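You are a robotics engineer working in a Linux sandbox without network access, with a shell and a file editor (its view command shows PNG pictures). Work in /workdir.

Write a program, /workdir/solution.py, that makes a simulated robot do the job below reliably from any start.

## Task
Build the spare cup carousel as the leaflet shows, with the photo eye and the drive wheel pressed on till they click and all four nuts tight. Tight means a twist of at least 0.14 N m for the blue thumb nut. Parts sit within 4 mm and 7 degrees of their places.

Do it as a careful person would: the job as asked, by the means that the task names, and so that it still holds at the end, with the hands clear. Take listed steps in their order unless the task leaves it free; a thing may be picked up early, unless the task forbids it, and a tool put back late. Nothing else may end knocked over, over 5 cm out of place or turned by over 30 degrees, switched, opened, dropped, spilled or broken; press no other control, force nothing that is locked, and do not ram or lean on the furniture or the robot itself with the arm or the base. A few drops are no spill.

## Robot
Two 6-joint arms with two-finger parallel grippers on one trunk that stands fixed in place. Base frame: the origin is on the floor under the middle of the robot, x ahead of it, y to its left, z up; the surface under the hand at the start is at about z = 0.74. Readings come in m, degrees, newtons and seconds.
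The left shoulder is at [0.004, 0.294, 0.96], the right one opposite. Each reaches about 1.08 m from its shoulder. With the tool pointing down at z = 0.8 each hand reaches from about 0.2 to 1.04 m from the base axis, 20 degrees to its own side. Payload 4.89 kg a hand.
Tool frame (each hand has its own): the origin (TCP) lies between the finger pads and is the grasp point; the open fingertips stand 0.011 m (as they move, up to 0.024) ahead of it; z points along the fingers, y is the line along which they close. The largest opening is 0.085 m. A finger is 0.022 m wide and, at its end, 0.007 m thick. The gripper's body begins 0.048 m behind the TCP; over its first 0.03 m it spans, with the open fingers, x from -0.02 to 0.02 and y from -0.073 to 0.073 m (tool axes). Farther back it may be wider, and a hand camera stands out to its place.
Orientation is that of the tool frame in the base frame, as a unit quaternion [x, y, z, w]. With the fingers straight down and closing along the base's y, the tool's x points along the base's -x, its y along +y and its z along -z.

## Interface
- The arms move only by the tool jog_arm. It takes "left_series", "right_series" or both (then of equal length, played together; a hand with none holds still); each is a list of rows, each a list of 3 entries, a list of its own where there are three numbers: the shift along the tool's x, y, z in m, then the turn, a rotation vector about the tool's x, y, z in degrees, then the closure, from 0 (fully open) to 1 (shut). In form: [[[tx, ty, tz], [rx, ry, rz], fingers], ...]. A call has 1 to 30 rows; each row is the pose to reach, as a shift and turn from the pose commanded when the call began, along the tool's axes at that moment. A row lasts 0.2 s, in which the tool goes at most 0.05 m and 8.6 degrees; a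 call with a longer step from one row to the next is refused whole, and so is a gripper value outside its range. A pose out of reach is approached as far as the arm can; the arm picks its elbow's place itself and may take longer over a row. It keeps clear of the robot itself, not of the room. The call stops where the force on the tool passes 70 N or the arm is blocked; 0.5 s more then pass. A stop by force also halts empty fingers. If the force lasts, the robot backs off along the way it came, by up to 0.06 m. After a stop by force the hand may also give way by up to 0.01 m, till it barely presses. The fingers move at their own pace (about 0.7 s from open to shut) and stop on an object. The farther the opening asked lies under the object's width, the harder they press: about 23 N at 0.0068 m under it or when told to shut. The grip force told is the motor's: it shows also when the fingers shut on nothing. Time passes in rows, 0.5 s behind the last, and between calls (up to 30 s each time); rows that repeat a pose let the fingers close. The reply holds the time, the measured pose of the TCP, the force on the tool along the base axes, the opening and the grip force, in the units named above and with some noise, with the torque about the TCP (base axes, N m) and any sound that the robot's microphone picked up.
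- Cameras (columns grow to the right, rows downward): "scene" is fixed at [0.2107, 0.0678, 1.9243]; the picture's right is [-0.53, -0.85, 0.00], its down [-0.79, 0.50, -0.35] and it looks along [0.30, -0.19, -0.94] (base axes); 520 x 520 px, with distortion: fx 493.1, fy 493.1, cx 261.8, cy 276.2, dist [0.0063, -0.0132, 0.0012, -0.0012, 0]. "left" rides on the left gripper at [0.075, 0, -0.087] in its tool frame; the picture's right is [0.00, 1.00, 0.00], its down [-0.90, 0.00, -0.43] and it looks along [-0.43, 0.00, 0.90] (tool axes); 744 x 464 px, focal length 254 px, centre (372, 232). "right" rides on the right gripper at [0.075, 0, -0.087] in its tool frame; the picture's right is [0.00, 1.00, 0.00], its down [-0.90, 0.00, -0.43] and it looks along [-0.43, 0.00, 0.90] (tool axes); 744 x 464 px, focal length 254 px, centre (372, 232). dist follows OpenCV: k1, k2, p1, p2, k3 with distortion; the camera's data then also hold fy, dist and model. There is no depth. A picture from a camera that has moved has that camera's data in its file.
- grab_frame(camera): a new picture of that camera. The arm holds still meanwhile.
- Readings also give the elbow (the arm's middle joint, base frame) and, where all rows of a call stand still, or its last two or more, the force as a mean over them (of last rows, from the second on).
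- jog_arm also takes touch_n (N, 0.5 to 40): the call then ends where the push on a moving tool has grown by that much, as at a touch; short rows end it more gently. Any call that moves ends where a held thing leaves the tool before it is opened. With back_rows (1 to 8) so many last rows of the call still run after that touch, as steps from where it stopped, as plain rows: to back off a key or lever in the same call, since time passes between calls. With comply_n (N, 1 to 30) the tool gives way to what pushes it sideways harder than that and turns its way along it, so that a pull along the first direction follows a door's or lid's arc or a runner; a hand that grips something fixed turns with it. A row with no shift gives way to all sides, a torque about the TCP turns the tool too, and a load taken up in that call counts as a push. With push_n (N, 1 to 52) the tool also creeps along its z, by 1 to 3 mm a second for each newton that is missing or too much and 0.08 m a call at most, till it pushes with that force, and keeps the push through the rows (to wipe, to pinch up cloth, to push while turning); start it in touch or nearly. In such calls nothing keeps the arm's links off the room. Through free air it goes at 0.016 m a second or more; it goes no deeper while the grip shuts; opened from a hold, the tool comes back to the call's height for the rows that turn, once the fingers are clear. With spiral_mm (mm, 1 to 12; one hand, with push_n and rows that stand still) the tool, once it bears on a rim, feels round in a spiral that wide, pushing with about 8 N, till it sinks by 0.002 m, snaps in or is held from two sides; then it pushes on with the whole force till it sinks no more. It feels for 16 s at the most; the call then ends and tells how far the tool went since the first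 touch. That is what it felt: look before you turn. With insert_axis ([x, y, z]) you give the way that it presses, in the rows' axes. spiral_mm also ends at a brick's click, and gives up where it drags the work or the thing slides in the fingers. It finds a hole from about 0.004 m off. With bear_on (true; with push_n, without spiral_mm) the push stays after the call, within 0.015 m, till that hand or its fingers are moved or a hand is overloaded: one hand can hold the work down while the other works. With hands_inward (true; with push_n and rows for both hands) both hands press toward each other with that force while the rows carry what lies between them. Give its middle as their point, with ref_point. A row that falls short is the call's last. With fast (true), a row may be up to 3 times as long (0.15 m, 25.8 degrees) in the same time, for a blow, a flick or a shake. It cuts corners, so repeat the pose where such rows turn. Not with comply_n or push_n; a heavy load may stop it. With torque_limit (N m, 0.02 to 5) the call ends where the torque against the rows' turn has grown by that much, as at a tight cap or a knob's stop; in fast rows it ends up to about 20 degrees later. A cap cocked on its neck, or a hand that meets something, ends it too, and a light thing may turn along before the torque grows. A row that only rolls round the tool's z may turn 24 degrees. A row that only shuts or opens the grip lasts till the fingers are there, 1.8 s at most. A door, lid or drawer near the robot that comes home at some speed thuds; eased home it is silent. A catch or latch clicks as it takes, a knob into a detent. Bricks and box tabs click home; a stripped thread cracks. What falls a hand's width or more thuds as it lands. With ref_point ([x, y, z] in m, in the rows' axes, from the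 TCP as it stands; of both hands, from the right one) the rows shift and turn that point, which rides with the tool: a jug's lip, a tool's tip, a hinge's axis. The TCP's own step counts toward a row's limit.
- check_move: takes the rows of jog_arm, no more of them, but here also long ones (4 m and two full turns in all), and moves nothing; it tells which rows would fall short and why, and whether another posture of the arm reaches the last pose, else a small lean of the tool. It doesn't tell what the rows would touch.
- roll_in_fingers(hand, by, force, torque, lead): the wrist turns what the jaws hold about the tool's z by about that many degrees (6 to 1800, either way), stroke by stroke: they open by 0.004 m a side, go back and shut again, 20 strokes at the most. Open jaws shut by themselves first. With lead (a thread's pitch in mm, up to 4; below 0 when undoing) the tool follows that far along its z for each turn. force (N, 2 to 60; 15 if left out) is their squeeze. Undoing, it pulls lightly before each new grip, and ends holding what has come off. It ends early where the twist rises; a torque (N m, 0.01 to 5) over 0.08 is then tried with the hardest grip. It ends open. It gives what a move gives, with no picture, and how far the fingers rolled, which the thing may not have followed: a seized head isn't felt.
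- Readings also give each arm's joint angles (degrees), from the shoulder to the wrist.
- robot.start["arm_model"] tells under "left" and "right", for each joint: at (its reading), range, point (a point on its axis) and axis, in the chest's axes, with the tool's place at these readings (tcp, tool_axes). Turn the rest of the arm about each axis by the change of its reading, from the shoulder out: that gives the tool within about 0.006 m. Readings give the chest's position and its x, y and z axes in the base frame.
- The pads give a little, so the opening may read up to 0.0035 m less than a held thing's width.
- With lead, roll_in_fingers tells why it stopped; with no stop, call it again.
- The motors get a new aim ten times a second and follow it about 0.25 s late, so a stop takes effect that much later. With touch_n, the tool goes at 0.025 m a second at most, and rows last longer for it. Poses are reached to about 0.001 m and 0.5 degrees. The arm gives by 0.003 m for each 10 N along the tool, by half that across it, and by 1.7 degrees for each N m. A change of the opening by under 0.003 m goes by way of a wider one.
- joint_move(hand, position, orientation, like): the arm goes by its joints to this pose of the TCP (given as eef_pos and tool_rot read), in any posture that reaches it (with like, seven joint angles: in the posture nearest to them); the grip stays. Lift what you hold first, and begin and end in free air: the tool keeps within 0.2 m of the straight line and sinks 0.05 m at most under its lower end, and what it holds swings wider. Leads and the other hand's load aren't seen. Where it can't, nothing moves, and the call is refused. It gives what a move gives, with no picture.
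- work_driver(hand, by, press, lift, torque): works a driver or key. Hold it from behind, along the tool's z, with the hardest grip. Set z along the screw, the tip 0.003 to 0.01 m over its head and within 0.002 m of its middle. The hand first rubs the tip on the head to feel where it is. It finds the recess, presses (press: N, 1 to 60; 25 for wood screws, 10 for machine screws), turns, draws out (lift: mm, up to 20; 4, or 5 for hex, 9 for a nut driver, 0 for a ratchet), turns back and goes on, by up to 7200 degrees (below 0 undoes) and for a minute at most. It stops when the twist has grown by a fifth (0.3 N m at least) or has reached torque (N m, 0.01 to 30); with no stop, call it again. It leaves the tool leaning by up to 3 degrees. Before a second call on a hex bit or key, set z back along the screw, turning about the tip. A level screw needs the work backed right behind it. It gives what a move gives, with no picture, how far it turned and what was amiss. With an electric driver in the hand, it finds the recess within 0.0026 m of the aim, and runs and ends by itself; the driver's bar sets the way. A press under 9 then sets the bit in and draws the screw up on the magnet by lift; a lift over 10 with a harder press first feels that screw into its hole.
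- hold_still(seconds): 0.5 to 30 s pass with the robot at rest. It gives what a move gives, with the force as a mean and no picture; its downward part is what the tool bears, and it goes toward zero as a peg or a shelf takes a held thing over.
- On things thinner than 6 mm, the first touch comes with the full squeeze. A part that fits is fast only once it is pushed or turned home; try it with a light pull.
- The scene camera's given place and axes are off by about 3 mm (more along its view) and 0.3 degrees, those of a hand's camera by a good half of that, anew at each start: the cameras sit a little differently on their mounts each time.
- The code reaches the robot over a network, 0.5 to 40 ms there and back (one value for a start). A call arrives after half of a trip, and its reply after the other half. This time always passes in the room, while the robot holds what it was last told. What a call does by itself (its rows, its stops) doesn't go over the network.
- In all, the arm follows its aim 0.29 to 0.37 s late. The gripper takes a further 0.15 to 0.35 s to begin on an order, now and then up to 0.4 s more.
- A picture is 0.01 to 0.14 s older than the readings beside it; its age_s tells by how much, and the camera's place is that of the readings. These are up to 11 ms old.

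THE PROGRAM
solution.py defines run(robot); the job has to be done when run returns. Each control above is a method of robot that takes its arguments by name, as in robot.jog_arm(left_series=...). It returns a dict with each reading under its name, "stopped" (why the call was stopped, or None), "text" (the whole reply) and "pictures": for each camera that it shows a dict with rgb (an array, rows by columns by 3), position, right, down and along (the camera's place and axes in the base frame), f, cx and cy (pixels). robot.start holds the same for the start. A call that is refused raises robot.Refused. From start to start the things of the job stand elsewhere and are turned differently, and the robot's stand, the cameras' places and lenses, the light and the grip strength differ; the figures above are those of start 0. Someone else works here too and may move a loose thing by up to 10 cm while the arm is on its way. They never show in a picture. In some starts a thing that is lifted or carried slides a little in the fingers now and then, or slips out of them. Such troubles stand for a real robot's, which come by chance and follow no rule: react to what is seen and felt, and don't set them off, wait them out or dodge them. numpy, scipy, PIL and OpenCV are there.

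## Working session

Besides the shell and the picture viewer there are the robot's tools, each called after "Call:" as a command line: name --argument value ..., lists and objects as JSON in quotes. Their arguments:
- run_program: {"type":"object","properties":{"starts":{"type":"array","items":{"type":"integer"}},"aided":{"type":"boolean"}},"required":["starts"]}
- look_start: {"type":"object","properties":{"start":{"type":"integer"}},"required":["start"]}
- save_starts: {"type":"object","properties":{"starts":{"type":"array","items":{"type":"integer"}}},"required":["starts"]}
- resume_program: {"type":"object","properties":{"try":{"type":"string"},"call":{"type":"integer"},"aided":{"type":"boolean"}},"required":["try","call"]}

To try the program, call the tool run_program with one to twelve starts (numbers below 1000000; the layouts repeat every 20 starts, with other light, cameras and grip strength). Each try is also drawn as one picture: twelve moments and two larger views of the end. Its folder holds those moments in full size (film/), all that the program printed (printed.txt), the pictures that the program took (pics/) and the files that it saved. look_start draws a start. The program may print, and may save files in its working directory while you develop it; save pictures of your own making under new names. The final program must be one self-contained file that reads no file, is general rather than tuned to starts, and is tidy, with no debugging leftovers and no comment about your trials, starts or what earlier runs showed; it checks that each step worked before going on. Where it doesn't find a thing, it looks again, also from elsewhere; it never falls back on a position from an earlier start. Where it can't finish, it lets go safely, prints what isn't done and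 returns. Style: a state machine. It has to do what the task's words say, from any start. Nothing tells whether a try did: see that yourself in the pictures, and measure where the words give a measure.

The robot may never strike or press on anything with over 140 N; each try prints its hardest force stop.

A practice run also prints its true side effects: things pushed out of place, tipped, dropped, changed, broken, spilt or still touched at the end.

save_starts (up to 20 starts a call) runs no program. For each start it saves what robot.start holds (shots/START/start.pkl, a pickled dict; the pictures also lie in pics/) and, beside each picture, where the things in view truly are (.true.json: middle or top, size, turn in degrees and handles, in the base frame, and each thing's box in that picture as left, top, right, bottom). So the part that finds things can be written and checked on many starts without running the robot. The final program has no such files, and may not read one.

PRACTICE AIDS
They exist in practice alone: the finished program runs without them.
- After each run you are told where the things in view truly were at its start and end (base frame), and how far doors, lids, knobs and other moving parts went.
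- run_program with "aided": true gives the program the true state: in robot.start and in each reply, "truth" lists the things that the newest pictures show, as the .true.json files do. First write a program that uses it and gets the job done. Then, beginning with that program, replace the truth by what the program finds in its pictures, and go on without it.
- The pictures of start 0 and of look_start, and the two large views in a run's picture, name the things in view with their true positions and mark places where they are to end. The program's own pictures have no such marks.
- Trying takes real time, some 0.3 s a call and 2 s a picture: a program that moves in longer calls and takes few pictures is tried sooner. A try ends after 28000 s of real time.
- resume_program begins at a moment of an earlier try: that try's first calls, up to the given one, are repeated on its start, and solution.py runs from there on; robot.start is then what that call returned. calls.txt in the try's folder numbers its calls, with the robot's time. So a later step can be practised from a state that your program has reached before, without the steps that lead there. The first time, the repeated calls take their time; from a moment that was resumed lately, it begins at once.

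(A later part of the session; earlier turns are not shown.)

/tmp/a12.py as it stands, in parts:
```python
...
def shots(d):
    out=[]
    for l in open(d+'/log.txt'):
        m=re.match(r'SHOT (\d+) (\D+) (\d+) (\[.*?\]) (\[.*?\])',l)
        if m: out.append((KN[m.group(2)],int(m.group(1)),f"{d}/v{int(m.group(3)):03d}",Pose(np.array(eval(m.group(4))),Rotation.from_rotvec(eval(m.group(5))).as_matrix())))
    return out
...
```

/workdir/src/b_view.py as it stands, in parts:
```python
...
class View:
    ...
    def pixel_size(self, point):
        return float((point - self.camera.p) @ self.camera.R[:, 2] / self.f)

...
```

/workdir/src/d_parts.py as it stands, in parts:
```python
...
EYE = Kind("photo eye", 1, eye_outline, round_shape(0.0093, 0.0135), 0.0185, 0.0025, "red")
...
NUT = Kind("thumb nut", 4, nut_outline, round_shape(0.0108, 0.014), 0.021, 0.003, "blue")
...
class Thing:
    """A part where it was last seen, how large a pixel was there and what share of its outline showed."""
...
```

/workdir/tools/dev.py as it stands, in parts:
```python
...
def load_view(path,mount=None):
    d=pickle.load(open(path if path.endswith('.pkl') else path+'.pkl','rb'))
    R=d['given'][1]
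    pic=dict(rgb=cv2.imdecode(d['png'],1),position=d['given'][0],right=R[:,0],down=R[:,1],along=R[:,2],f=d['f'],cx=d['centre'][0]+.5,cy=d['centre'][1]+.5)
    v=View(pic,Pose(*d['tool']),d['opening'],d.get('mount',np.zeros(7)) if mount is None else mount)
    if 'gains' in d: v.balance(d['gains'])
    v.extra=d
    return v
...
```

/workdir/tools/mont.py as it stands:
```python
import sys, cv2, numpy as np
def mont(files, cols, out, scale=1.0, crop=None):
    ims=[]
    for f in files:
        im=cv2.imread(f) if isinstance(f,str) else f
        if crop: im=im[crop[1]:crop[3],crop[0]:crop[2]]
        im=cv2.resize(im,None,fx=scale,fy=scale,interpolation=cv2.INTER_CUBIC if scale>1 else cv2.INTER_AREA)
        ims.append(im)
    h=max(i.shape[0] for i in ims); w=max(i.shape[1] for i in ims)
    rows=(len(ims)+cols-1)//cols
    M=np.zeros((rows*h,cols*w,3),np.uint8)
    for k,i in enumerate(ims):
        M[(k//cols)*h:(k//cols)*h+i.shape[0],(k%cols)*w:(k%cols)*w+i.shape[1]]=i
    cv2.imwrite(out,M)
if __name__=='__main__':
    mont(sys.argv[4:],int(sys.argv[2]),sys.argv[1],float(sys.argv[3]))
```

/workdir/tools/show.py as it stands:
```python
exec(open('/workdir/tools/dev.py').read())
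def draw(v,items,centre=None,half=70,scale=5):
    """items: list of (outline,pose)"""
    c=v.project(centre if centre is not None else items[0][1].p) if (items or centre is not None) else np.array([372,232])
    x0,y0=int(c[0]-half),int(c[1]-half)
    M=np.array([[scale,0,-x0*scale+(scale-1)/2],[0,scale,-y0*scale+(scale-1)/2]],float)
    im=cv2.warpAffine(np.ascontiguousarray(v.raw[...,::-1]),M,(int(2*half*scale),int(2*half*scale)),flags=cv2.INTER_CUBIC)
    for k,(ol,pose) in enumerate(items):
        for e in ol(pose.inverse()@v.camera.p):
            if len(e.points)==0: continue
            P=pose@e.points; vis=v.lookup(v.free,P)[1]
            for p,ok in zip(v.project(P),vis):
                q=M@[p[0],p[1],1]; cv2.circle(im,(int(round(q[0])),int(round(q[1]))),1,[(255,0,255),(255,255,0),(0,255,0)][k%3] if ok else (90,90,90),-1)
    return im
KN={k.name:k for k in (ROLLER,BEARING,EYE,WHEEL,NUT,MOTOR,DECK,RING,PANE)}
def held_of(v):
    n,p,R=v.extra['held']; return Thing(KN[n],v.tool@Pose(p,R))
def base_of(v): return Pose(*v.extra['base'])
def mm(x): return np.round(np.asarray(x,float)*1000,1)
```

```bash
cd /workdir && cat src/j_job.py src/z_run.py
```

```text
# ---------------------------------------------------------------- the job

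@dataclass(eq=False)
class Place:
    """Where a part goes, in the frame of the base or of the deck.

    entry is how far above that it first meets its mate, and push the force that takes it home.
    The fingers can follow it down to short above its seat.
    """
    kind: Kind
    pose: Pose
    entry: float = 0.0
    push: float = 0.0
    on_deck: bool = False
    short: float = 0.0


MOTOR_SEAT = Pose.flat([*FRAME_AT, SEAT_Z], -90.0)
PLACES = (
    [Place(ROLLER, Pose.flat(socket + UP * SEAT_Z), SOCKET_Z - SEAT_Z, 10) for socket in SOCKETS]
    + [Place(BEARING, Pose.flat(UP * SHOULDER_Z), PIN_Z - SHOULDER_Z, 12),
       Place(EYE, Pose.flat(UP * SPINDLE_Z), PIN_Z - SPINDLE_Z, 12),
       Place(MOTOR, MOTOR_SEAT, FRAME_Z - SEAT_Z, 12),
       Place(WHEEL, Pose.flat(MOTOR_SEAT @ [SHAFT_AT, 0, WHEEL_FOOT_H]), SHAFT_H - WHEEL_FOOT_H, 12),
       Place(DECK, Pose.flat(UP * DECK_FOOT_Z), SPINDLE_Z + EYE.height - DECK_FOOT_Z, 12),
       Place(RING, Pose.flat(UP * DECK_H), STUD_H - DECK_H, 6, True, BOSS_H - DECK_H - RING.gap)]
    + [Place(NUT, Pose.flat(stud + UP * (DECK_H + RING_H)), STUD_H - DECK_H - RING_H, 4, True) for stud in STUDS]
    + [Place(PANE, Pose.flat(PANE_R * heading(angle) + UP * DECK_H, angle), RAIL_H - DECK_H, 6, True)
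       for angle in (60.0, 0.0, -60.0)])

THREAD_PITCH = 1.0          # mm
THREAD_TURNS = 6.0
NUT_TORQUE = 0.22           # N m; tight is 0.14
FINGER_LAG = 1.2            # degrees by which the deck stays behind the fingers that drag it

# Where a part is lowered, one try after the other, as offsets from its measured seat.
PECKS = np.vstack([np.zeros((2, 3)), 0.001 * heading(np.arange(4) * 90.0), 0.002 * heading(45 + np.arange(4) * 90.0)])

# Where the hands look for the base from, and then over the bench, as offsets from the spindle.
STEPS_BACK = ((0.45, 0.20, 1.15), (0.65, 0.25, 1.15), (0.55, 0.45, 1.10))
SURVEY = {"right": ((0.0, -0.40), (0.17, -0.42)), "left": ((0.0, 0.33),)}
SEARCH = box_corners((-0.10, 0.08, 0.26), (-0.50, -0.32, -0.14, 0.14, 0.32, 0.50), (0.0,))

# What one place may take before the job is given up.
MOST_MISHAPS = 6
MOST_STEPS = 300


class Job:
    """The state machine.  Each state is a method that does one thing and gives the next state."""

    def __init__(self, robot):
        self.link = Link(robot)
        self.arms = [Arm(self.link, name) for name in HANDS]
        self.views = [arm.view_of(robot.start) for arm in self.arms]
        self.bench = None
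        self.todo = list(PLACES)
        self.thing = None
        self.move = None
        self.goal = None
        self.lookouts = []
        self.tries = 0
        self.turns = 0
        self.mishaps = 0
        self.steps = 0

    def run(self, state):
        while state:
            self.steps += 1
            try:
                state = state() if self.steps < MOST_STEPS else self.give_up()
            except Failure as failure:
                print(f"Mishap: {failure}")
                self.mishaps += 1
                state = self.recover if self.mishaps <= 2 * MOST_MISHAPS and self.bench else self.give_up

    # ------------------------------------------------------------ helpers

    @property
    def place(self):
        return self.todo[0]

    def seat(self, place):
        """The pose in which a part ends at the place, as the working arm measures it."""
        return (self.bench.deck.pose if place.on_deck else self.arm.base) @ place.pose

    def target(self):
        """The seat of the part in the hand, turned as it was planned."""
        return min(self.goal.kind.turns(self.seat(self.goal)), key=lambda pose: angle_between(pose, self.move.target))

    def tool_over_seat(self, height):
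        return (self.target() @ self.arm.load.pose.inverse()).raised(height)

    def above_seat(self):
        return self.arm.held.pose.p[2] - self.target().p[2]

    def use(self, arm):
        """Gives the bench to one arm; the other one gets out of its way."""
        for other in self.arms:
            if other is not arm and np.linalg.norm(other.tool.p - other.park.p) > 0.02:
                other.travel(other.park, self.bench)
        self.arm = arm

    def look(self, large=()):
        """Takes a picture with the working hand; gives it and the loose parts seen in it."""
        arm, view = self.arm, self.arm.take_picture()
        view.balance(bench_gains(view, self.bench.base, arm.gains))
        arm.gains = view.gains
        return view, self.bench.note(view, arm.held, large)

    def look_down_at(self, point, large, yaw=0.0):
        arm = self.arm
        arm.set_opening(FULL_OPENING)
        arm.travel(arm.vantage(tool_pose(point, bearing_of(point - arm.linkage.root) + yaw, -10.0), self.bench), self.bench)
        return self.look(large)[0]

    def track_deck(self, view):
        """Measures the fitted deck in a picture, leaving out what the panes and the held part cover."""
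        covers = [thing for thing in self.bench.fitted if thing.kind is PANE] + [self.arm.held]
        free = view.free
        view.free = free & ~view.hull_mask(*(view.project(thing.corners(0.001)) for thing in covers if thing))
        sighting = fit_deck(view, self.bench.deck.pose, 15.0, self.bench.count_fitted(NUT))
        view.free = free
        if sighting:
            self.bench.turn_deck(sighting.pose)
        return sighting is not None

    def deck_play(self):
        """How far the deck may be off its proper turn before it is turned back."""
        return 2.0 + 0.5 * self.turns if not self.todo or self.place.kind is PANE else 8.0

    def search_round(self, point):
        """Lines up the spots to look from, beginning over the point."""
        spots = sorted(self.bench.base @ SEARCH, key=lambda spot: apart(spot, point))
        self.lookouts = [at_height(spot, 0.93) for spot in [point] + spots]

    def plan(self, thing, goal):
        arms = sorted(self.arms, key=lambda arm: arm is not self.arm)
        if thing.lean and goal.entry:
            return None
        target = self.seat(goal).raised(1.3 * goal.short)
        return plan_move(self.bench, arms, thing, target, TILTS[:1] if goal.on_deck and goal.kind is NUT else TILTS)

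    def stopovers(self, thing):
        """Places to set a thing down at, each with the place that it is to go on to."""
        kind, local = thing.kind, self.arm.base.inverse()
        pairs = [(stop, self.place) for stop in self.todo[:0:-1] if kind is PANE]
        spots = [spot for spot in self.bench.free_spots(thing)
                 if any(arm.linkage.solve(tool_pose(spot))[0] > 0.03 for arm in self.arms)]
        for lean in {0: (0.0,), 90: (0.0, 90.0), 180: (90.0,)}[thing.lean]:
            for spot in spots[:10] + spots[10:100:6]:
                onward = Place(kind, local @ Pose(spot)) if lean else self.place
                pairs += [(Place(kind, local @ kind.resting(spot, yaw, lean)), onward)
                          for yaw in np.arange(0.0, 360.0 if lean else kind.period or 1.0, 90.0)]
        return pairs

    # ------------------------------------------------------------ getting to know the bench

    def locate(self):
        """Finds the base and the leaflet."""
        base, score = spot_base(self.views)
        if score < 0.7:
            return self.step_back
        base, _ = fit_flat(self.views, base_outline, base, True, least=15)
        for arm, view in zip(cycle(self.arms), self.views):
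            arm.gains = bench_gains(view, base, bench_gains(view, base, None))
            view.balance(arm.gains)
        leaflet, score = spot_leaflet(self.views, base)
        if score < 0.3:
            return self.step_back
        self.bench = Bench(base, leaflet)
        return self.survey

    def step_back(self):
        """Takes pictures from elsewhere, high over the bench."""
        taken = len(self.views) // len(self.arms) - 1
        if taken == len(STEPS_BACK):
            raise Failure("the base or the leaflet is not to be seen")
        for arm in self.arms:
            arm.move(tool_pose(np.array(STEPS_BACK[taken]) * [1, np.sign(arm.park.p[1]), 1]))
            self.views.append(arm.take_picture())
        return self.locate

    def survey(self):
        """Each hand looks over its side of the bench, and then at the base to true its camera."""
        bench, views = self.bench, list(self.views)
        for arm in self.arms[::-1]:
            self.use(arm)
            views += [self.look_down_at(bench.base @ [*offset, 1.0], LARGE_KINDS) for offset in SURVEY[arm.name]]
            views += self.calibrate()
        bench.base = self.arm.base
        bench.leaflet = spot_leaflet(views, bench.base)[0] or bench.leaflet
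        bench.loose = [thing for thing in bench.loose if thing.kind in LARGE_KINDS]
        for view in views:
            bench.note(view)
        self.search_round(bench.base @ [0.22, -0.45, 0.0])
        return self.choose

    def calibrate(self):
        """Measures the base and the mount of the working hand's camera; gives the pictures."""
        arm, base, views = self.arm, self.bench.base, []
        outward = Pose.flat(base.p, bearing_of(base.p - arm.linkage.root))
        for yaw, offset in ((-100.0, (-0.03, 0.045, 0.90)), (0.0, (0.02, 0.0, 0.95)), (100.0, (-0.03, -0.045, 0.90))):
            arm.travel(arm.within_reach(outward @ tool_pose(offset, yaw)), self.bench)
            views.append(arm.take_picture())
        mount, measured, share = fit_mount(views, base)
        if share < 0.7:
            raise Failure(f"the {arm.name} camera doesn't show the base clearly")
        arm.mount, arm.base = mount, measured
        for view in views:
            view.balance(bench_gains(view, base, arm.gains))
        return views

    def search(self):
        """Looks over the bench from the next spot."""
        spot = self.lookouts.pop(0)
        self.use(min(self.arms, key=lambda arm: apart(arm.linkage.root, spot) - 0.2 * (arm is self.arm)))
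        large = [kind for kind in self.bench.missing() if kind in LARGE_KINDS]
        self.look_down_at(spot + UP * 0.07 * (PANE in large), large, (0.0, 90.0, -90.0)[self.mishaps // 2 % 3])
        return self.choose

    # ------------------------------------------------------------ fetching a part

    def choose(self):
        """Picks the next part and the way to take it."""
        bench, self.thing = self.bench, None
        if self.mishaps > MOST_MISHAPS:
            return self.give_up
        if bench.deck and abs(wrap(bench.deck.pose.yaw - bench.base.yaw)) > self.deck_play():
            return self.turn_deck
        if not self.todo:
            return self.finish
        if bench.missing() and self.lookouts:
            return self.search
        bench.note_rack()
        things, seat = bench.all_of(self.place.kind), self.seat(self.place)
        if not things:
            raise Failure(f"no {self.place.kind.name} is to be seen")
        self.lookouts = []
        options = [(move, thing) for thing in things for move in [self.plan(thing, self.place)] if move]
        if options and not any(thing.lean for thing in things):
            self.move, self.thing = min(options, key=lambda one: one[0].cost + 8 * apart(one[1].pose.p, seat.p))
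            self.goal = self.place
            return self.approach
        for thing in sorted(things, key=lambda thing: (-thing.lean, apart(thing.pose.p, seat.p))):
            for stop, onward in self.stopovers(thing):
                move = self.plan(thing, stop)
                if move and self.plan(Thing(stop.kind, self.seat(stop)), onward):
                    self.move, self.thing, self.goal = move, thing, stop
                    return self.approach
        raise Failure(f"no hand can get at the {self.place.kind.name}")

    def approach(self):
        """Goes over the part and looks at it; plans anew if it isn't where it was thought to be."""
        thing, kind, arm = self.thing, self.thing.kind, self.move.arm
        self.use(arm)
        arm.set_opening(kind.opening(self.move.grip))
        hover = (self.move.source @ self.move.grip).raised(kind.hover)
        if tool_tilt(hover) > 30:
            hover = arm.vantage(tool_pose(thing.middle + UP * 0.07, tool_yaw(hover)), self.bench)
        arm.travel(hover, self.bench)
        expected, thing.blur = thing.middle, 1.0
        view, seen = self.look()
        if not kind.colour:
            sighting = refit(view, thing)
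            if sighting:
                thing.pose, thing.blur, thing.share = sighting.pose, sighting.blur, sighting.share
            seen = [thing] if sighting else self.bench.note(view, large=(kind,))
        if thing not in seen:
            self.bench.loose = [other for other in self.bench.loose if other is not thing]
            self.search_round(expected)
            return self.choose
        planned, self.move = self.move, self.plan(thing, self.goal)
        if not self.move:
            return self.choose
        turned = angle_between(planned.source @ planned.grip, self.move.source @ self.move.grip)
        steady = self.move.arm is arm and apart(thing.middle, expected) < 0.012 and turned < 35
        return self.grasp if steady else self.approach

    def grasp(self):
        arm, thing, kind = self.arm, self.thing, self.thing.kind
        goal = self.move.source @ self.move.grip
        over = goal.raised(kind.height - kind.gap + 0.005 if thing.lean == 0 else kind.hover)
        if angle_between(arm.tool, goal) > 10:
            arm.travel(goal.raised(kind.hover), self.bench)
        arm.move(over, 0.01)
        arm.settle(over, 0.002)
        if arm.move(goal, 0.005, touch_n=5) and arm.tool.p[2] > goal.p[2] + 0.002:
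            raise Failure(f"the fingers met something at the {kind.name}")
        arm.settle(goal, 0.0015)
        load = Thing(kind, arm.tool.inverse() @ self.move.source)
        load.pose.p[1] = self.move.grip.inverse().p[1]
        arm.set_opening(0.0)
        if not arm.grips(load):
            raise Failure(f"the fingers didn't close on the {kind.name}")
        self.bench.loose.remove(thing)
        arm.load, self.tries = load, 0
        return self.carry

    # ------------------------------------------------------------ putting it in

    def carry(self):
        self.arm.travel(self.tool_over_seat(self.goal.entry + (0.024 if self.goal.kind is NUT else 0.008)), self.bench)
        return self.aim if self.goal.entry else self.set_down

    def set_down(self):
        self.arm.move(self.tool_over_seat(-0.004), 0.003, touch_n=3)
        return self.release

    def aim(self):
        """Measures the held part, and the deck if it goes there, in one picture."""
        arm, kind = self.arm, self.goal.kind
        view, _ = self.look()
        pose, share = fit_held(view, arm.load)
        if share > 0.35:
            arm.load.pose = pose
        if self.goal.on_deck and not self.track_deck(view) and self.tries:
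            raise Failure("the deck doesn't show")
        return self.catch if kind is NUT else self.insert

    def lower(self):
        """Lowers the part toward its seat till it touches."""
        arm, goal = self.arm, self.goal
        shift = PECKS[self.tries] if goal.on_deck else np.zeros(3)
        arm.settle(self.tool_over_seat(goal.entry + 0.003).shifted(shift), 0.0008)
        self.link.clicked = False
        arm.move(self.tool_over_seat(goal.short - 0.003).shifted(shift), 0.001 if goal.kind is NUT else 0.003, touch_n=4)

    def try_again(self):
        """Lifts the part off the rim that it stopped on."""
        goal = self.goal
        self.tries += 1
        if self.tries >= (len(PECKS) if goal.on_deck else 3):
            raise Failure(f"the {goal.kind.name} doesn't go in")
        self.arm.move(self.tool_over_seat(goal.entry + (0.024 if goal.kind is NUT else 0.008)), 0.005)
        return self.aim

    def insert(self):
        arm, goal = self.arm, self.goal
        self.lower()
        if self.above_seat() > goal.short + 0.002:
            arm.push_down(goal.push, None if goal.on_deck else 3 + 2 * self.tries)
        if self.above_seat() > (goal.short + goal.entry) / 2:
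            return self.try_again
        if goal.kind in (EYE, WHEEL) and not self.link.clicked:
            arm.push_down(goal.push)
        return self.release

    def catch(self):
        """Starts the nut on its thread, and pulls lightly to feel whether it has caught."""
        arm = self.arm
        self.lower()
        nut, swing = arm.held.pose, min(120.0, arm.linkage.solve(arm.tool)[1] + ROLL_LIMIT - 5)
        arm.play([Pose(nut.p, turn("z", -angle) @ nut.R) @ arm.load.pose.inverse()
                  for angle in np.linspace(0, swing, 18)], push_n=self.goal.push)
        arm.move(arm.tool.raised(0.0035), 0.0005, touch_n=self.goal.push + 3)
        caught = arm.force[2] < -2.0
        if not caught:
            arm.move(self.tool_over_seat(self.goal.entry + 0.024), 0.01)
            return self.try_again
        arm.move(Pose(arm.tool.p + UP * 0.0003 * arm.force[2], arm.tool.R))
        return self.screw

    def screw(self):
        """Runs the nut down and tightens it."""
        arm, rolled = self.arm, 0.0
        arm.load = None
        while rolled < 360 * (THREAD_TURNS + 2):
            reply = self.link.call("roll_in_fingers", hand=arm.name, by=720, force=15, torque=NUT_TORQUE, lead=THREAD_PITCH)
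            rolled += reply["fingers rolled"]
            if reply["stopped"]:
                break
        arm.closure = 1 - arm.opening / FULL_OPENING
        if "twist" not in (reply["stopped"] or "") or rolled < 360 * (THREAD_TURNS - 2):
            raise Failure("the nut didn't come tight on its stud")
        return self.release

    def release(self):
        arm, kind = self.arm, self.goal.kind
        arm.load, self.tries = None, 0
        self.thing = Thing(kind, self.target(), 1.0)
        (self.bench.fitted if self.goal is self.place else self.bench.loose).append(self.thing)
        arm.set_opening(kind.opening(self.move.grip))
        arm.move(arm.tool.raised(kind.hover), 0.01)
        return self.check if self.goal is self.place else self.choose

    def check(self):
        """Looks whether the part sits in its place."""
        thing, kind = self.thing, self.thing.kind
        view, _ = self.look()
        if self.bench.deck:
            self.track_deck(view)
        expected = self.arm.base @ self.place.pose if kind is DECK else thing.pose
        pose, share = fit_flat([view], kind.outline, thing.pose, kind.period > 0, least=5)
        sits = share > 0.35 and apart(pose.p, expected.p) < 0.003 and (kind is DECK or angle_between(pose, expected) < 5)
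        if kind is NUT or (sits and (self.link.clicked or self.tries or kind not in (EYE, WHEEL))):
            self.todo.pop(0)
            self.turns = self.mishaps = self.steps = 0
            return self.choose
        if self.tries < 2:
            return self.press
        self.bench.fitted.remove(thing)
        self.bench.upset.add(kind)
        raise Failure(f"the {kind.name} doesn't sit in its place")

    def press(self):
        """Presses on the part with the shut fingertips."""
        arm, kind, start = self.arm, self.thing.kind, self.arm.tool
        self.tries += 1
        top = {MOTOR: (0.005, 0, MOTOR_H), DECK: (-0.07, 0, DECK_H), RING: (*RING.hold_at, RING_H)}
        point = self.thing.pose @ top.get(kind, (0, 0, kind.height))
        tool = tool_pose(point + UP * tip_reach(0.0), tool_yaw(start) + (0.0 if kind.period else 30.0))
        arm.travel(tool.raised(self.place.entry + 0.005), self.bench)
        arm.set_opening(0.0)
        if arm.move(tool.raised(-0.003), 0.003, touch_n=4):
            arm.push_down(25 if kind in (EYE, WHEEL) else 8)
        arm.move(tool.raised(self.place.entry + 0.005), 0.01)
        arm.set_opening(kind.opening(self.move.grip))
        arm.travel(start, self.bench)
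        return self.check

    def turn_deck(self):
        """Drags the deck back to its proper turn with the shut fingertips."""
        arm, deck = self.arm, self.bench.deck.pose
        swing = wrap(self.bench.base.yaw - deck.yaw)
        self.turns += 1

        def touch(yaw):
            return Pose.flat(deck.p, yaw) @ tool_pose([-0.09, 0.0, DECK_H + tip_reach(0.0)])

        arm.set_opening(0.0)
        arm.travel(touch(deck.yaw).raised(0.01), self.bench)
        arm.move(touch(deck.yaw).raised(-0.004), 0.002, touch_n=4)
        arm.push_down(6)
        sunk = arm.tool.p[2] - touch(0.0).p[2]
        yaws = deck.yaw + np.linspace(0, swing + np.sign(swing) * FINGER_LAG, int(abs(swing)) + 5)
        arm.play([touch(yaw).raised(sunk) for yaw in yaws], push_n=6)
        arm.move(arm.tool.raised(0.06), 0.01)
        arm.set_opening(FULL_OPENING)
        self.bench.turn_deck(Pose.flat(deck.p, deck.yaw + swing))
        if not self.track_deck(self.look()[0]):
            raise Failure("the deck doesn't show")
        return self.choose

    # ------------------------------------------------------------ mishaps and the end

    def recover(self):
        """Puts back a part that is still held; else frees the hand and looks round."""
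        arm = self.arm
        if not all(one.base for one in self.arms):
            return self.survey
        if arm.load and arm.grips(arm.load):
            return self.put_back
        arm.load = None
        if self.thing:
            self.bench.upset.add(self.thing.kind)
        if self.thing and arm.opening > 0.002:
            arm.set_opening(max(arm.opening, self.thing.kind.opening(self.move.grip)))
        arm.move(arm.within_reach(arm.tool.raised(0.04)), 0.01)
        if self.thing in self.bench.loose:
            self.bench.loose.remove(self.thing)
        self.search_round(arm.tool.p)
        return self.choose

    def put_back(self):
        """Sets the held part down on the bench, where it came from if it can, to be gripped anew."""
        arm, held, source = self.arm, self.arm.held, self.move.source
        poses = [source] if source.p[2] < BENCH_Z + 0.002 or source.lean > 45 else []
        poses += [held.kind.resting(spot, held.pose.yaw) for spot in self.bench.free_spots(held)[:40]]
        for pose in poses:
            if grip_cost(self.bench, self.bench.obstacles(), arm, held.kind, pose, arm.load.pose.inverse()) < np.inf:
                self.goal = Place(held.kind, arm.base.inverse() @ pose)
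                self.move = self.move._replace(target=pose)
                return self.carry
        raise Failure(f"there is no room to set the {held.kind.name} down")

    def finish(self):
        for arm in self.arms:
            arm.travel(arm.park, self.bench)
        print("The carousel is built.")

    def give_up(self):
        """Sets down what is held, takes the hand away and tells what is left to do."""
        arm = self.arm
        with suppress(Failure):
            if arm.load:
                arm.move(arm.tool.raised(BENCH_Z - arm.held.pose.p[2]), 0.004, touch_n=3)
        arm.load = None
        with suppress(Failure):
            arm.set_opening(min(arm.opening + 0.015, FULL_OPENING))
            arm.move(arm.within_reach(arm.tool.raised(0.08)), 0.01)
        print("Not done:", ", ".join(place.kind.name for place in self.todo) or "the deck's last turn")


def run(robot):
    job = Job(robot)
    job.run(job.locate)
```

```bash
cd /workdir && cat /tmp/a12.py; echo ------; cat /tmp/a13.py; echo ------; cat /tmp/e1.py; echo -----; cat tools/hooks.py; ls runs
```

```text
exec(open('/workdir/tools/show.py').read())
import re
from numpy import float64
def shots(d):
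    out=[]
    for l in open(d+'/log.txt'):
        m=re.match(r'SHOT (\d+) (\D+) (\d+) (\[.*?\]) (\[.*?\])',l)
        if m: out.append((KN[m.group(2)],int(m.group(1)),f"{d}/v{int(m.group(3)):03d}",Pose(np.array(eval(m.group(4))),Rotation.from_rotvec(eval(m.group(5))).as_matrix())))
    return out
if __name__=='__main__':
  for n in (0,1):
    ims=[]
    for k,lean,f,P in shots(f'runs/015_start{n}'):
        v=load_view(f); c=Thing(k,P).middle; h=int((k.radius+k.height/2+0.004)/v.pixel_size(c)); ims.append(cv2.resize(draw(v,[],centre=c,half=h,scale=100/h),(150,150)))
    ims+=[ims[0]*0]*(-len(ims)%10)
    cv2.imwrite(f'view/t{n}.png',np.vstack([np.hstack(ims[i:i+10]) for i in range(0,len(ims),10)]))
  cv2.imwrite('view/a.png',np.vstack([cv2.imread(f'view/t{n}.png') for n in (0,1)]))
------
__name__='x'
exec(open('/tmp/a12.py').read())
def see(v,k,c):
    masks=colour_masks(v); near=v.hull_mask(v.project(c+box_corners(*[(-0.035,0.035)]*2,(0,))))
    masks={n:m&near&(n==k.colour) for n,m in masks.items()}
    T=[t for t in spot_small(v,masks,lambda *a:BENCH_Z,{k}) if t.kind is k and apart(t.middle,c)<0.016]
    return T[0] if T else None
def tag(t,P):
    if not t: return 'NONE'
    a=np.degrees(np.arccos(np.clip(t.pose.R[:,2]@P.R[:,2],-1,1)))
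    return f"{'ok' if a<30 else 'END' if a>150 else 'BAD'}{t.share:.2f}"
t0=time.time()
if 'l' in sys.argv[1]:
  for n in (0,1):
    S=[s for s in shots(f'runs/015_start{n}') if s[0] in (ROLLER,EYE,NUT)]
    for i in range(0,len(S),5):
        print(n,S[i][0].name,S[i][1],*[tag(see(load_view(f),k,Thing(k,P).middle),P) for k,lean,f,P in S[i:i+5]])
  for d,ns,c in (('24',(145,148),(.535,-.115)),('39',(143,146,),(.673,-.256))):
    P=EYE.resting(np.array([*c,BENCH_Z]),0,180); print(d,*[tag(see(load_view(f'runs/014_start{d}/v{n}'),EYE,Thing(EYE,P).middle),P) for n in ns])
if 'u' in sys.argv[1]:
  for d in sorted(glob.glob('runs/01[34]_*')):
    L=open(d+'/log.txt').read().split('\n'); out={}; seen_eye=0
    for i,l in enumerate(L):
        m=re.search(r'plan .* from \[\s*(\S+)\s+(\S+)\s+(\S+?)\s*\]',l)
        if m: src=np.array(list(map(float,m.groups())))/1000
        m=re.search(r'#(\d+) PIC',l); st=[x for x in L[max(0,i-8):i] if x.startswith('--')]
        if m and st and st[-1].startswith('-- approach'):
            k=KN[' '.join(st[-1].split()[2:-1])]
            if k is EYE: seen_eye+=1
            if k in (ROLLER,NUT) or (k is EYE and seen_eye==1): out.setdefault(k.name,[]).append(tag(see(load_view(d+f'/v{int(m.group(1)):03d}'),k,src+UP*k.height/2),Pose(src)).replace('ok0',''))
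    print(d[5:],*[k.split()[1]+' '+' '.join(x) for k,x in out.items()],sep=' | ')
print(round(time.time()-t0))
------
def run(robot):
    job,state=begin(robot); drive(job,state,lambda j,s:s=='choose')
    B=job.bench; local=job.arm.base.inverse(); log('MAP',B.missing())
    def shots(t,tag):
        a=job.arm
        for h,off,yaw in ((0.19,0.0,0),(0.06,0.0,0),(0.06,0.0,70),(0.06,0.0,-70),(0.16,0.09,40)):
            try:
                a.set_opening(0.085 if h>0.1 else 0.04); y=bearing_of(t.middle-a.linkage.root)+yaw
                a.travel(a.vantage(tool_pose(t.middle+UP*h+off*heading(y+90),y,-10.0*(h>0.1)),B),B); job.look()
                log('SHOT',tag,t.kind.name,_N[0],list(np.round(t.pose.p,5)),list(np.round(Rotation.from_matrix(t.pose.R).as_rotvec(),4)))
            except Failure as f: log('noshot',f)
    def relay(t,lean,first):
        for spot in B.free_spots(t)[:60:3]:
            for yaw in np.arange(first,first+360,90.0):
                goal=Place(t.kind,local@t.kind.resting(spot,yaw,lean)); m=job.plan(t,goal)
                if m and m.arm is job.arm:
                    job.move,job.thing,job.goal=m,t,goal; a=m.arm
                    log('RELAY',t.kind.name,t.lean,lean,mm(spot),yaw,round(tool_tilt(m.source@m.grip)),round(tool_tilt(m.target@m.grip)))
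                    a.set_opening(t.kind.opening(m.grip)); a.travel((m.source@m.grip).raised(t.kind.hover),B)
                    s=job.grasp
                    while s.__name__!='choose': s=s()
                    return job.thing
        log('NO RELAY',t.kind.name)
    Job.look=lambda self,large=(): (self.arm.take_picture(),[])
    near=lambda k:sorted(B.all_of(k),key=lambda t:(t.lean,apart(t.pose.p,job.arm.linkage.root)))[0]
    try:
        for kind,leans,first in ((ROLLER,(90,),30),(EYE,(90,180),0),(NUT,(90,180),45),(NUT,(90,),100),(WHEEL,(90,180),0),(BEARING,(90,180),0)):
            t=near(kind)
            for lean in leans:
                t=relay(t,lean,first)
                if not t: break
                shots(t,lean)
    except Exception: log(traceback.format_exc()); print('CRASH')
    job.arm.travel(job.arm.park,B); dump_state(job,'choose')
-----


# ================================================================ DEV HOOKS
import pickle, io, base64, time as _time
_LOG = open('log.txt', 'w')
_N = [CALL0 if 'CALL0' in globals() else 0]
def log(*a):
    print(*[np.round(x, 4) if isinstance(x, np.ndarray) else (round(x, 4) if isinstance(x, float) else x) for x in a], file=_LOG); _LOG.flush()
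def mm(x): return np.round(np.asarray(x, float) * 1000, 1)
_call = Link.call
def _logged(self, control, **k):
    try:
        r = _call(self, control, **k)
    except Failure as f:
        log('REFUSED', control, str(f)[:300]); raise
    _N[0] += 1
    h = k.get('hand') or k.get('camera') or ('left' if 'left_series' in k else 'right')
    o = {a: b for a, b in k.items() if not a.endswith('series') and a not in ('hand', 'camera')}
    if control != 'grab_frame':
        rows = k.get(h + '_series', [])
        R = self.reply
        extra = [l for l in r['text'].split('\n') if not l.startswith(('left_', 'right_', 'time_s', 'chest')) and 'joints allow a turn' not in l]
        log(f"  #{_N[0]} {R['time_s']:.0f}s {control[:4]} {h[0]} n{len(rows)} {o or ''} p{mm(R[h+'_eef_pos'])} F{np.round(R[h+'_ft_force'],1)} T{np.round(R[h+'_ft_torque'],2)} w{R[h+'_grip_width']*1000:.1f} g{R[h+'_gripper_force']:.0f}", ' | '.join(extra).replace('the force on the tool changed by as much as was asked; the commanded pose now lies on the row\'s line, as far along as the tool got','TOUCH')[:500])
    self.last_n = _N[0]
    return r
Link.call = _logged
def save_view(v, name, arm):
    ok, b = cv2.imencode('.png', v.raw)
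    held = arm.load and (arm.load.kind.name, arm.load.pose.p, arm.load.pose.R)
    pickle.dump(dict(png=b, given=(v.given.p, v.given.R), f=v.given_f, centre=v.centre, tool=(v.tool.p, v.tool.R), opening=v.opening,
                     mount=arm.mount, held=held, base=arm.base and (arm.base.p, arm.base.R), **({'gains': arm.gains} if arm.gains is not None else {})), open(name + '.pkl', 'wb'))
_pic = Arm.take_picture
def _pic2(self):
    v = _pic(self); save_view(v, f'v{_N[0]:03d}', self); log(f'  #{_N[0]} PIC {self.name}'); return v
Arm.take_picture = _pic2
class _P(pickle.Pickler):
    def persistent_id(self, o):
        if isinstance(o, Link): return 'LINK'
        if isinstance(o, (Kind, type)) or type(o).__name__ == 'Place':
            for n, v in globals().items():
                if v is o: return n
            if type(o).__name__ == 'Place' and any(p is o for p in PLACES): return ('PLACE', [p is o for p in PLACES].index(True))
        return None
def dump_state(job, tag):
    f = io.BytesIO(); _P(f).dump({**job.__dict__, 'views': []}); open(f'state_{_N[0]:03d}_{tag}.bin', 'wb').write(f.getvalue())
def load_state(robot, blob):
    link = Link(robot)
    class U(pickle.Unpickler):
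        def persistent_load(self, n):
            return link if n == 'LINK' else PLACES[n[1]] if isinstance(n, tuple) else globals()[n]
    job = Job.__new__(Job); job.__dict__.update(U(io.BytesIO(base64.b64decode(blob))).load())
    return job

import traceback
def rv(R): return Rotation.from_matrix(R).as_rotvec(degrees=True).round(1)
_fh = fit_held
def fit_held(view, load):
    pose, share = _fh(view, load); extra = []
    if load.kind.colour:
        def ih(x): return Pose(x[:3], Rotation.from_rotvec(x[3:], degrees=True).as_matrix()) @ load.pose
        f = fit_outline([view], load.kind.outline, lambda x: view.tool @ ih(x), np.zeros(6), [0.004, 0.002, 0.004, 0.5, 3.0, 1.0 if load.kind.period else 0.02], reaches=(6, 3, 1.5), least=5)
        extra = ['free', mm(ih(f.values).p - load.pose.p), f.values[3:].round(1), round(f.share, 2)]
    log('held', mm(pose.p - load.pose.p), rv(pose.R @ load.pose.R.T), round(share, 2), *extra); return pose, share
fit_held.__name__ = 'fit_held'
_fd = fit_deck
def fit_deck(view, guess, sweep, nuts=0):
    t = _fd(view, guess, sweep, nuts); log('deck', *((mm(t.pose.p - guess.p), 'yaw', round(t.pose.yaw, 1), round(t.share, 2)) if t else ('NONE',))); return t
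_fm = fit_mount
def fit_mount(views, base):
    r = _fm(views, base); log('cal', mm(r[0]), mm(r[1].p), round(r[1].yaw, 2), round(r[2], 2)); return r
_ff = fit_flat
import sys as _sys
def fit_flat(views, outline, guess, *a, **k):
    r = _ff(views, outline, guess, *a, **k)
    if _sys._getframe(1).f_code.co_name in ('check', 'locate'): log('seen', mm(r[0].p - guess.p), round(wrap(r[0].yaw - guess.yaw), 1), round(r[1], 2))
    return r
_lower = Job.lower
def _lower2(self):
    _lower(self); log('touch', mm(self.arm.held.pose.p - self.target().p), rv(self.arm.held.pose.R @ self.target().R.T))
Job.lower = _lower2
def drive(job, state, stop=lambda job, state: False):
    """Job.run with logging."""
    for name in [n for n, f in vars(Job).items() if callable(f) and not n.startswith('_') and f.__code__.co_argcount == 1 and n not in ('target', 'above_seat', 'calibrate', 'lower')]:
        def wrapped(self, _f=getattr(Job, name), _n=name):
            if _n in ('choose', 'recover', 'finish') or (_n == 'aim' and not self.tries and self.goal.on_deck): dump_state(self, _n)
            log('--', _n, self.todo[0].kind.name if self.todo else '', len(PLACES) - len(self.todo), *(['wall', round(_time.time()) % 100000] if _n in ('locate', 'choose', 'finish') else []))
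            if stop(self, _n): return None
            if _n in ('release', 'try_again') and self.arm.load: log('above', mm(self.above_seat()))
            try: r = _f(self)
            except Failure as f: log('FAIL', str(f)[:200]); raise
            if _n == 'choose' and r and r.__name__ == 'approach':
                m = self.move; log('plan', m.arm.name, 'tilt', round(tool_tilt(m.source @ m.grip)), 'cost', round(m.cost, 2), 'from', mm(m.source.p), 'lean', round(m.source.lean), 'FINAL' if self.goal is self.place else 'STOPOVER ' + str(mm(m.target.p)))
            if _n == 'survey':
                log('leaflet', mm(self.bench.leaflet.p - self.bench.base.p), round(self.bench.leaflet.yaw))
                for t in self.bench.loose: log('    ', t.kind.name, mm(t.pose.p), round(t.pose.yaw), mm(t.blur), round(t.share, 2))
            if _n in ('survey', 'search'): log('missing', [k.name for k in self.bench.missing()], [(t.kind.name, mm(t.pose.p), t.lean) for t in self.bench.loose if t.lean])
            return r
        wrapped.__name__ = name; setattr(Job, name, wrapped)
    try: job.run(getattr(job, state))
    except Exception: log(traceback.format_exc()); print('CRASH', traceback.format_exc()[-300:])
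def begin(robot):
    return (load_state(robot, STATE), STATE_TAG) if 'STATE' in globals() else (Job(robot), 'locate')
002_start0
003_start0
004_start0
005_start0
006_start17
006_start19
006_start5
006_start9
007_start19
008_start7
009_start7
010_start7
011_start8
012_start0
012_start1
013_start1
013_start2
013_start7
013_start8
014_start22
014_start24
014_start34
014_start39
015_start0
015_start1
```

```bash
cd /workdir && cat src/g_arm.py; cat tools/show.py; cat tools/dev.py | head -60
```

```text
# ---------------------------------------------------------------- the arms

FULL_OPENING = 0.085
ROLL_LIMIT = 166.0

# Ways from one spot to another: how far they go aside, at what share of the way they get there,
# and whether the wrist turns early (1), midway (0) or late (-1).
DETOURS = [(0.0, 0.0, 0)] + [(aside, inset, early) for aside in (0.0, 0.04, -0.04, 0.08, -0.08, 0.14, -0.14, 0.2, -0.2)
                             for inset in (0.33, 0.08) for early in (0, 1, -1)]


@lru_cache(maxsize=8)
def hand_spheres(opening):
    """Spheres (x, y, z, radius in the tool's axes) that cover the gripper and its camera."""
    half, tip = opening / 2, tip_reach(opening)
    spheres = [(0, 0, -0.088, 0.040), (0, 0, -0.125, 0.043), (0, 0, -0.16, 0.044), (0, 0, -0.20, 0.046),
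               (0, 0, -0.242, 0.055), (0.080, 0, -0.099, 0.023), (0.055, 0, -0.116, 0.02),
               (-0.036, 0, -0.096, 0.023), (-0.036, 0, -0.116, 0.023)]
    for side in (-1, 1):
        for x in (-1, 0, 1):
            spheres += [(x * 0.0075, side * (half + 0.0037), tip - 0.004, 0.004),
                        (x * 0.007, side * (half + 0.0045), tip - 0.012, 0.005),
                        (x * 0.006, side * (half + 0.006), tip - 0.022, 0.0065),
                        (x * 0.005, side * (half + 0.008), tip - 0.033, 0.009)]
        for x in (-1, 1):
            spheres += [(x * 0.006, side * (half + 0.015), tip - 0.048, 0.014),
                        (x * 0.006, side * (0.036 + 0.5 * half), -0.05, 0.015),
                        (x * 0.006, side * (0.042 + 0.35 * half), -0.072, 0.016)]
    return np.array(spheres)


class Linkage:
    """Where an arm's wrist and forearm are for a pose of its tool."""

    def __init__(self, model, chest):
        points = chest @ model["point"]
        axes = np.array(model["axis"]) @ chest.R.T
        side, tcp = axes[1], chest @ model["tcp"]
        self.root = at_height(points[0], points[1][2])
        self.offset = (points[6] - points[0]) @ side
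        self.upper = np.linalg.norm(np.cross(points[3] - points[1], side))
        self.fore = np.linalg.norm(np.cross(points[4] - points[3], side))
        self.wrist = abs((points[6] - points[4]) @ axes[5])
        self.hand = abs((tcp - points[5]) @ chest.R @ np.array(model["tool_axes"])[2])

    def solve(self, tool):
        """The reach to spare, the last joint's angle, and spheres that cover wrist and forearm."""
        along = tool.R[:, 2]
        centre = tool.p - self.hand * along
        radial = max(apart(centre, self.root), 0.2)
        swing = bearing_of(centre - self.root) - np.degrees(np.arcsin(self.offset / radial))
        side = heading(swing + 90.0)
        ahead = unit(np.cross(along, side))
        roll = np.degrees(np.arctan2(np.cross(tool.R[:, 0], ahead) @ -along, -ahead @ tool.R[:, 0]))
        inner = centre - self.wrist * ahead
        end = inner - self.offset * side
        span = np.linalg.norm(end - self.root)
        spare = min(self.upper + self.fore - 0.008 - span, span - 0.16)
        chord = (end - self.root) / span
        bend = np.arccos(np.clip((self.fore ** 2 + span ** 2 - self.upper ** 2) / (2 * self.fore * span), -1, 1))
        to_elbow = -np.cos(bend) * chord + np.sin(bend) * np.cross(chord, side)
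        centres = [inner, (inner + end) / 2] + [end + to_elbow * s for s in (0, 0.06, 0.12, 0.2, 0.28)]
        return spare, roll, np.column_stack([centres, np.full(len(centres), 0.052)])

    def free_yaw(self, tool):
        """The tool's yaw, counted so that the last joint never passes its stop between two poses."""
        roll = self.solve(tool)[1]
        return wrap(tool_yaw(tool) - roll) + roll


class Arm:
    """One arm with its gripper and its camera.  Its load is a Thing posed in the tool's frame."""

    def __init__(self, link, name):
        self.link = link
        self.name = name
        start = link.reply
        chest = Pose(np.array(start["chest position"]), np.array(start["chest axes"]).T)
        self.linkage = Linkage(start["arm_model"][name], chest)
        self.closure = float(np.clip(1 - self.opening / FULL_OPENING, 0, 1))
        self.park = tool_pose([0.40, np.sign(self.linkage.root[1]) * 0.52, 1.05])
        self.mount = np.zeros(7)
        self.gains = None
        self.base = None
        self.load = None

    def reading(self, what):
        return self.link.reply[f"{self.name}_{what}"]

    @property
    def tool(self):
        return Pose(np.array(self.reading("eef_pos")), Rotation.from_quat(self.reading("tool_rot")).as_matrix())

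    @property
    def opening(self):
        return self.reading("grip_width")

    @property
    def force(self):
        return np.array(self.reading("ft_force"))

    @property
    def held(self):
        """The load, posed in the base frame."""
        return self.load and Thing(self.load.kind, self.tool @ self.load.pose)

    def grips(self, load):
        return abs(self.opening - load.kind.span(load.pose.inverse())) < 0.003

    def view_of(self, reply):
        return View(reply["pictures"][self.name], self.tool, self.opening, self.mount)

    def take_picture(self):
        return self.view_of(self.link.call("grab_frame", camera=self.name))

    def reaches(self, tool, slack=0.0):
        spare, roll, _ = self.linkage.solve(tool)
        return spare >= -slack and abs(roll) <= ROLL_LIMIT + 500 * slack

    def within_reach(self, tool):
        """The pose, drawn toward the shoulder as far as it has to be."""
        inward = unit(at_height(self.linkage.root - tool.p, 0.0))
        for _ in range(40):
            if self.linkage.solve(tool)[0] >= 0:
                break
            tool = tool.shifted(0.005 * inward)
        return tool

    def bodies(self, tool, opening, load=None):
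        """What may run into something, as rows of x, y, z, round radius and flat radius."""
        spheres = np.vstack([moved(hand_spheres(opening), tool), self.linkage.solve(tool)[2]])
        bodies = np.column_stack([spheres, np.zeros(len(spheres))])
        return np.vstack([bodies, Thing(load.kind, tool @ load.pose).bodies()]) if load else bodies

    def play(self, poses, **options):
        """Moves the tool through the poses, one a row; gives the reason if it was stopped."""
        while poses:
            here, rows = self.tool.inverse(), []
            for pose in poses[:30]:
                step = here @ pose
                rotation = Rotation.from_matrix(step.R).as_rotvec(degrees=True)
                if np.linalg.norm(rotation) > 160 and rows:
                    break
                rows.append([step.p.tolist(), rotation.tolist(), self.closure])
            poses = poses[len(rows):]
            stopped = self.link.call("jog_arm", **{f"{self.name}_series": rows}, **options)["stopped"]
            if self.load and not self.grips(self.load):
                raise Failure(f"the {self.load.kind.name} slipped out of the fingers")
            if stopped:
                return stopped
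        return None

    def line(self, start, goal, step):
        """Poses on the straight way from start to goal, turning the way the wrist allows."""
        yaws = [self.linkage.free_yaw(pose) for pose in (start, goal)]
        tilts = [tool_tilt(pose) for pose in (start, goal)]
        angle = np.hypot(yaws[1] - yaws[0], tilts[1] - tilts[0])
        count = int(max(np.linalg.norm(goal.p - start.p) / step, angle / 7.0)) + 1
        shares = np.arange(1, count) / count
        return [tool_pose(start.p + s * (goal.p - start.p), np.interp(s, [0, 1], yaws),
                          np.interp(s, [0, 1], tilts)) for s in shares] + [goal]

    def move(self, goal, step=0.02, rest=0, **options):
        return self.play(self.line(self.tool, goal, step) + [goal] * rest, **options)

    def settle(self, goal, tolerance):
        """Takes out what is left of the way to the goal."""
        for _ in range(2):
            if np.linalg.norm(goal.p - self.tool.p) < tolerance and angle_between(self.tool, goal) < 0.4:
                break
            if self.move(goal, 0.005, rest=1):
                raise Failure(f"the {self.name} hand was stopped")

    def over_ground(self, track, bench, obstacles):
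        """The track at the least heights at which it is clear; None if these are out of reach."""
        points = np.array([pose.p for pose in track])
        yaws = np.array([tool_yaw(pose) for pose in track])
        gone = np.cumsum([0, *np.linalg.norm(np.diff(points[:, :2], axis=0), axis=1) + np.abs(wrap(np.diff(yaws))) / 1000])
        care = np.clip(np.minimum(gone, gone[-1] - gone) / 0.04, 0, 1)
        kind = self.load and self.load.kind
        beside, beneath = (0.008, np.clip(kind.height - kind.gap + 0.003, 0.012, 0.025)) if kind else (0.016, 0.016)
        lifts = np.array([bench.lift_needed(self.bodies(pose, self.opening, self.load), obstacles, share * beside, beneath)
                          for pose, share in zip(track, care)])
        heights = points[:, 2] + (lifts if kind else np.maximum(lifts, 0))
        heights = grey_closing(maximum_filter1d(heights, 3), 7, mode="nearest")
        for end in (0, -1):
            near = np.abs(gone - gone[end]) < 0.03
            heights[near] = np.maximum(heights[near], points[end, 2])
        way = [Pose(at_height(pose.p, height), pose.R) for pose, height in zip(track, heights)]
        return way if all(self.reaches(pose, 0.006) for pose in way) else None

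    def toil(self, way, bench, obstacles):
        """The time that a way takes, counted for more where the load would fall far or on an edge."""
        if not self.load:
            return len(way)
        feet = np.array([pose @ self.load.pose.p for pose in way])
        to_edges = np.abs(np.linalg.norm(feet[:, None, :2] - obstacles[:, :2], axis=2) - obstacles[:, 3]).min(1)
        to_edges = np.minimum(to_edges, [bench.inset(foot) - 0.03 for foot in feet]) - self.load.kind.radius
        return np.sum(1 + ((feet[:, 2] - BENCH_Z) / 0.04) ** 2 + 8 * np.clip(1.25 - to_edges / 0.012, 0, 1))

    def route(self, goal, bench):
        """The way to the goal.  A load is kept low, and is taken round things rather than over them."""
        start, obstacles = self.tool, bench.obstacles()
        step, span = 0.015 if self.load else 0.03, goal.p - start.p
        if not self.load and apart(start.p, goal.p) > 0.03:
            obstacles = np.vstack([obstacles, moved(round_shape(5.0, BENCH_Z + ROLLER.height), bench.base)])
        best, least = None, np.inf
        for aside, inset, early in DETOURS:
            shift = aside * heading(bearing_of(span) + 90)
            corners = [Pose(start.p + share * span + shift, pose.R) for share, pose in
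                       ((inset, goal if early > 0 else start), (1 - inset, start if early < 0 else goal))]
            stations = [start] + corners * (inset > 0) + [goal]
            track = [start] + [pose for a, b in zip(stations, stations[1:]) for pose in self.line(a, b, step)]
            way = len(track) * (1.5 if self.load else 1) < least and self.over_ground(track, bench, obstacles)
            if way:
                way = [start] + way[:1] + way + way[-1:] + [goal]
                way = [pose for a, b in zip(way, way[1:]) for pose in self.line(a, b, 1.4 * step)]
                toil = self.toil(way, bench, obstacles)
                if toil < least:
                    best, least = way, toil
            if best and (not self.load or apart(start.p, goal.p) < 0.05):
                break
        if not best:
            raise Failure(f"the {self.name} arm has no clear way")
        return best

    def travel(self, goal, bench):
        stopped = self.play(self.route(goal, bench))
        if stopped:
            raise Failure(f"the {self.name} arm was stopped on its way: {stopped}")

    def vantage(self, tool, bench):
        """The pose, raised till it is clear of everything and drawn in till it is within reach."""
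        for _ in range(3):
            tool = self.within_reach(tool)
            tool = tool.raised(max(bench.lift_needed(self.bodies(tool, self.opening), bench.obstacles(), 0.002, 0.01), 0))
        return tool

    def set_opening(self, opening):
        self.closure = float(np.clip(1 - opening / FULL_OPENING, 0, 1))
        return self.play([self.tool] * 2)

    def push_down(self, force, spiral=None):
        """Presses straight down with the force, if asked feeling for a hole within spiral mm."""
        options = {"push_n": force}
        if spiral:
            options.update(spiral_mm=spiral, insert_axis=(-UP @ self.tool.R).tolist())
        return self.play([self.tool] * (3 if spiral else 10), **options)


class Link:
    """The robot's controls, with its latest reply."""

    def __init__(self, robot):
        self.robot = robot
        self.reply = robot.start
        self.clicked = False

    def call(self, control, **arguments):
        try:
            reply = getattr(self.robot, control)(**arguments)
        except self.robot.Refused as refusal:
            raise Failure(f"{control} was refused: {refusal}") from refusal
        self.reply = {**self.reply, **reply}
        heard = [line for line in reply["text"].splitlines() if line.startswith("heard")]
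        self.clicked |= any("snap" in line or "click" in line for line in heard)
        return reply

exec(open('/workdir/tools/dev.py').read())
def draw(v,items,centre=None,half=70,scale=5):
    """items: list of (outline,pose)"""
    c=v.project(centre if centre is not None else items[0][1].p) if (items or centre is not None) else np.array([372,232])
    x0,y0=int(c[0]-half),int(c[1]-half)
    M=np.array([[scale,0,-x0*scale+(scale-1)/2],[0,scale,-y0*scale+(scale-1)/2]],float)
    im=cv2.warpAffine(np.ascontiguousarray(v.raw[...,::-1]),M,(int(2*half*scale),int(2*half*scale)),flags=cv2.INTER_CUBIC)
    for k,(ol,pose) in enumerate(items):
        for e in ol(pose.inverse()@v.camera.p):
            if len(e.points)==0: continue
            P=pose@e.points; vis=v.lookup(v.free,P)[1]
            for p,ok in zip(v.project(P),vis):
                q=M@[p[0],p[1],1]; cv2.circle(im,(int(round(q[0])),int(round(q[1]))),1,[(255,0,255),(255,255,0),(0,255,0)][k%3] if ok else (90,90,90),-1)
    return im
KN={k.name:k for k in (ROLLER,BEARING,EYE,WHEEL,NUT,MOTOR,DECK,RING,PANE)}
def held_of(v):
    n,p,R=v.extra['held']; return Thing(KN[n],v.tool@Pose(p,R))
def base_of(v): return Pose(*v.extra['base'])
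def mm(x): return np.round(np.asarray(x,float)*1000,1)
import sys,glob,pickle,json,time,os
src=''.join(open(f).read() for f in sorted(glob.glob('/workdir/src/[a-y]_*.py')))
exec(compile(src,'lib','exec'))
sys.path.insert(0,'/workdir/tools')
from mont import mont
def start_views(s):
    d=pickle.load(open(f'/workdir/shots/{s}/start.pkl','rb'))
    return [View(d['pictures'][h],Pose(np.array(d[h+'_eef_pos']),Rotation.from_quat(d[h+'_tool_rot']).as_matrix()),d[h+'_grip_width'],np.zeros(7)) for h in HANDS]
def truth(s):
    T={}
    for c in ['scene','left','right']:
        for t in json.load(open(f'/workdir/shots/{s}/pics/000_{c}.true.json'))['things']: T[(t['name'],tuple(t['centre']))]=t
    return list(T.values())
def true_base(s):
    T=[t for t in truth(s) if 'pane' in t['name']]
    return np.array([T[0]['centre'][0]-0.1,max(t['centre'][1] for t in T)+0.356,0])
def load_view(path,mount=None):
    d=pickle.load(open(path if path.endswith('.pkl') else path+'.pkl','rb'))
    R=d['given'][1]
    pic=dict(rgb=cv2.imdecode(d['png'],1),position=d['given'][0],right=R[:,0],down=R[:,1],along=R[:,2],f=d['f'],cx=d['centre'][0]+.5,cy=d['centre'][1]+.5)
    v=View(pic,Pose(*d['tool']),d['opening'],d.get('mount',np.zeros(7)) if mount is None else mount)
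    if 'gains' in d: v.balance(d['gains'])
    v.extra=d
    return v
def last(n=1): return sorted(glob.glob('/workdir/runs/*'))[-n]
```

```bash
cd /workdir && cat > /tmp/a14.py <<'EOF'
__name__='x'
exec(open('/tmp/a12.py').read())
rows=[]
for n in (0,1):
    S=[s for s in shots(f'runs/015_start{n}') if s[0] in (EYE,NUT)]
    for i in range(0,len(S),5):
        ims=[]
        for k,lean,f,P in S[i:i+5]:
            v=load_view(f); c=Thing(k,P).middle; h=int((k.radius+k.height/2+0.002)/v.pixel_size(c)); ims.append(cv2.resize(draw(v,[],centre=c,half=h,scale=100/h),(150,150)))
        rows.append(np.hstack(ims))
print(len(rows))
cv2.imwrite('view/a.png',np.hstack([np.vstack(rows[:5]),np.vstack(rows[5:])]))
EOF
python3 /tmp/a14.py
```

```text
9Traceback (most recent call last):
  File "/tmp/a14.py", line 12, in <module>
    cv2.imwrite('view/a.png',np.hstack([np.vstack(rows[:5]),np.vstack(rows[5:])]))
                             ~~~~~~~~~^^^^^^^^^^^^^^^^^^^^^^^^^^^^^^^^^^^^^^^^^^^
    return _nx.concatenate(arrs, 1, dtype=dtype, casting=casting)
           ~~~~~~~~~~~~~~~^^^^^^^^^^^^^^^^^^^^^^^^^^^^^^^^^^^^^^^
ValueError: all the input array dimensions except for the concatenation axis must match exactly, but along dimension 0, the array at index 0 has size 750 and the array at index 1 has size 600
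```

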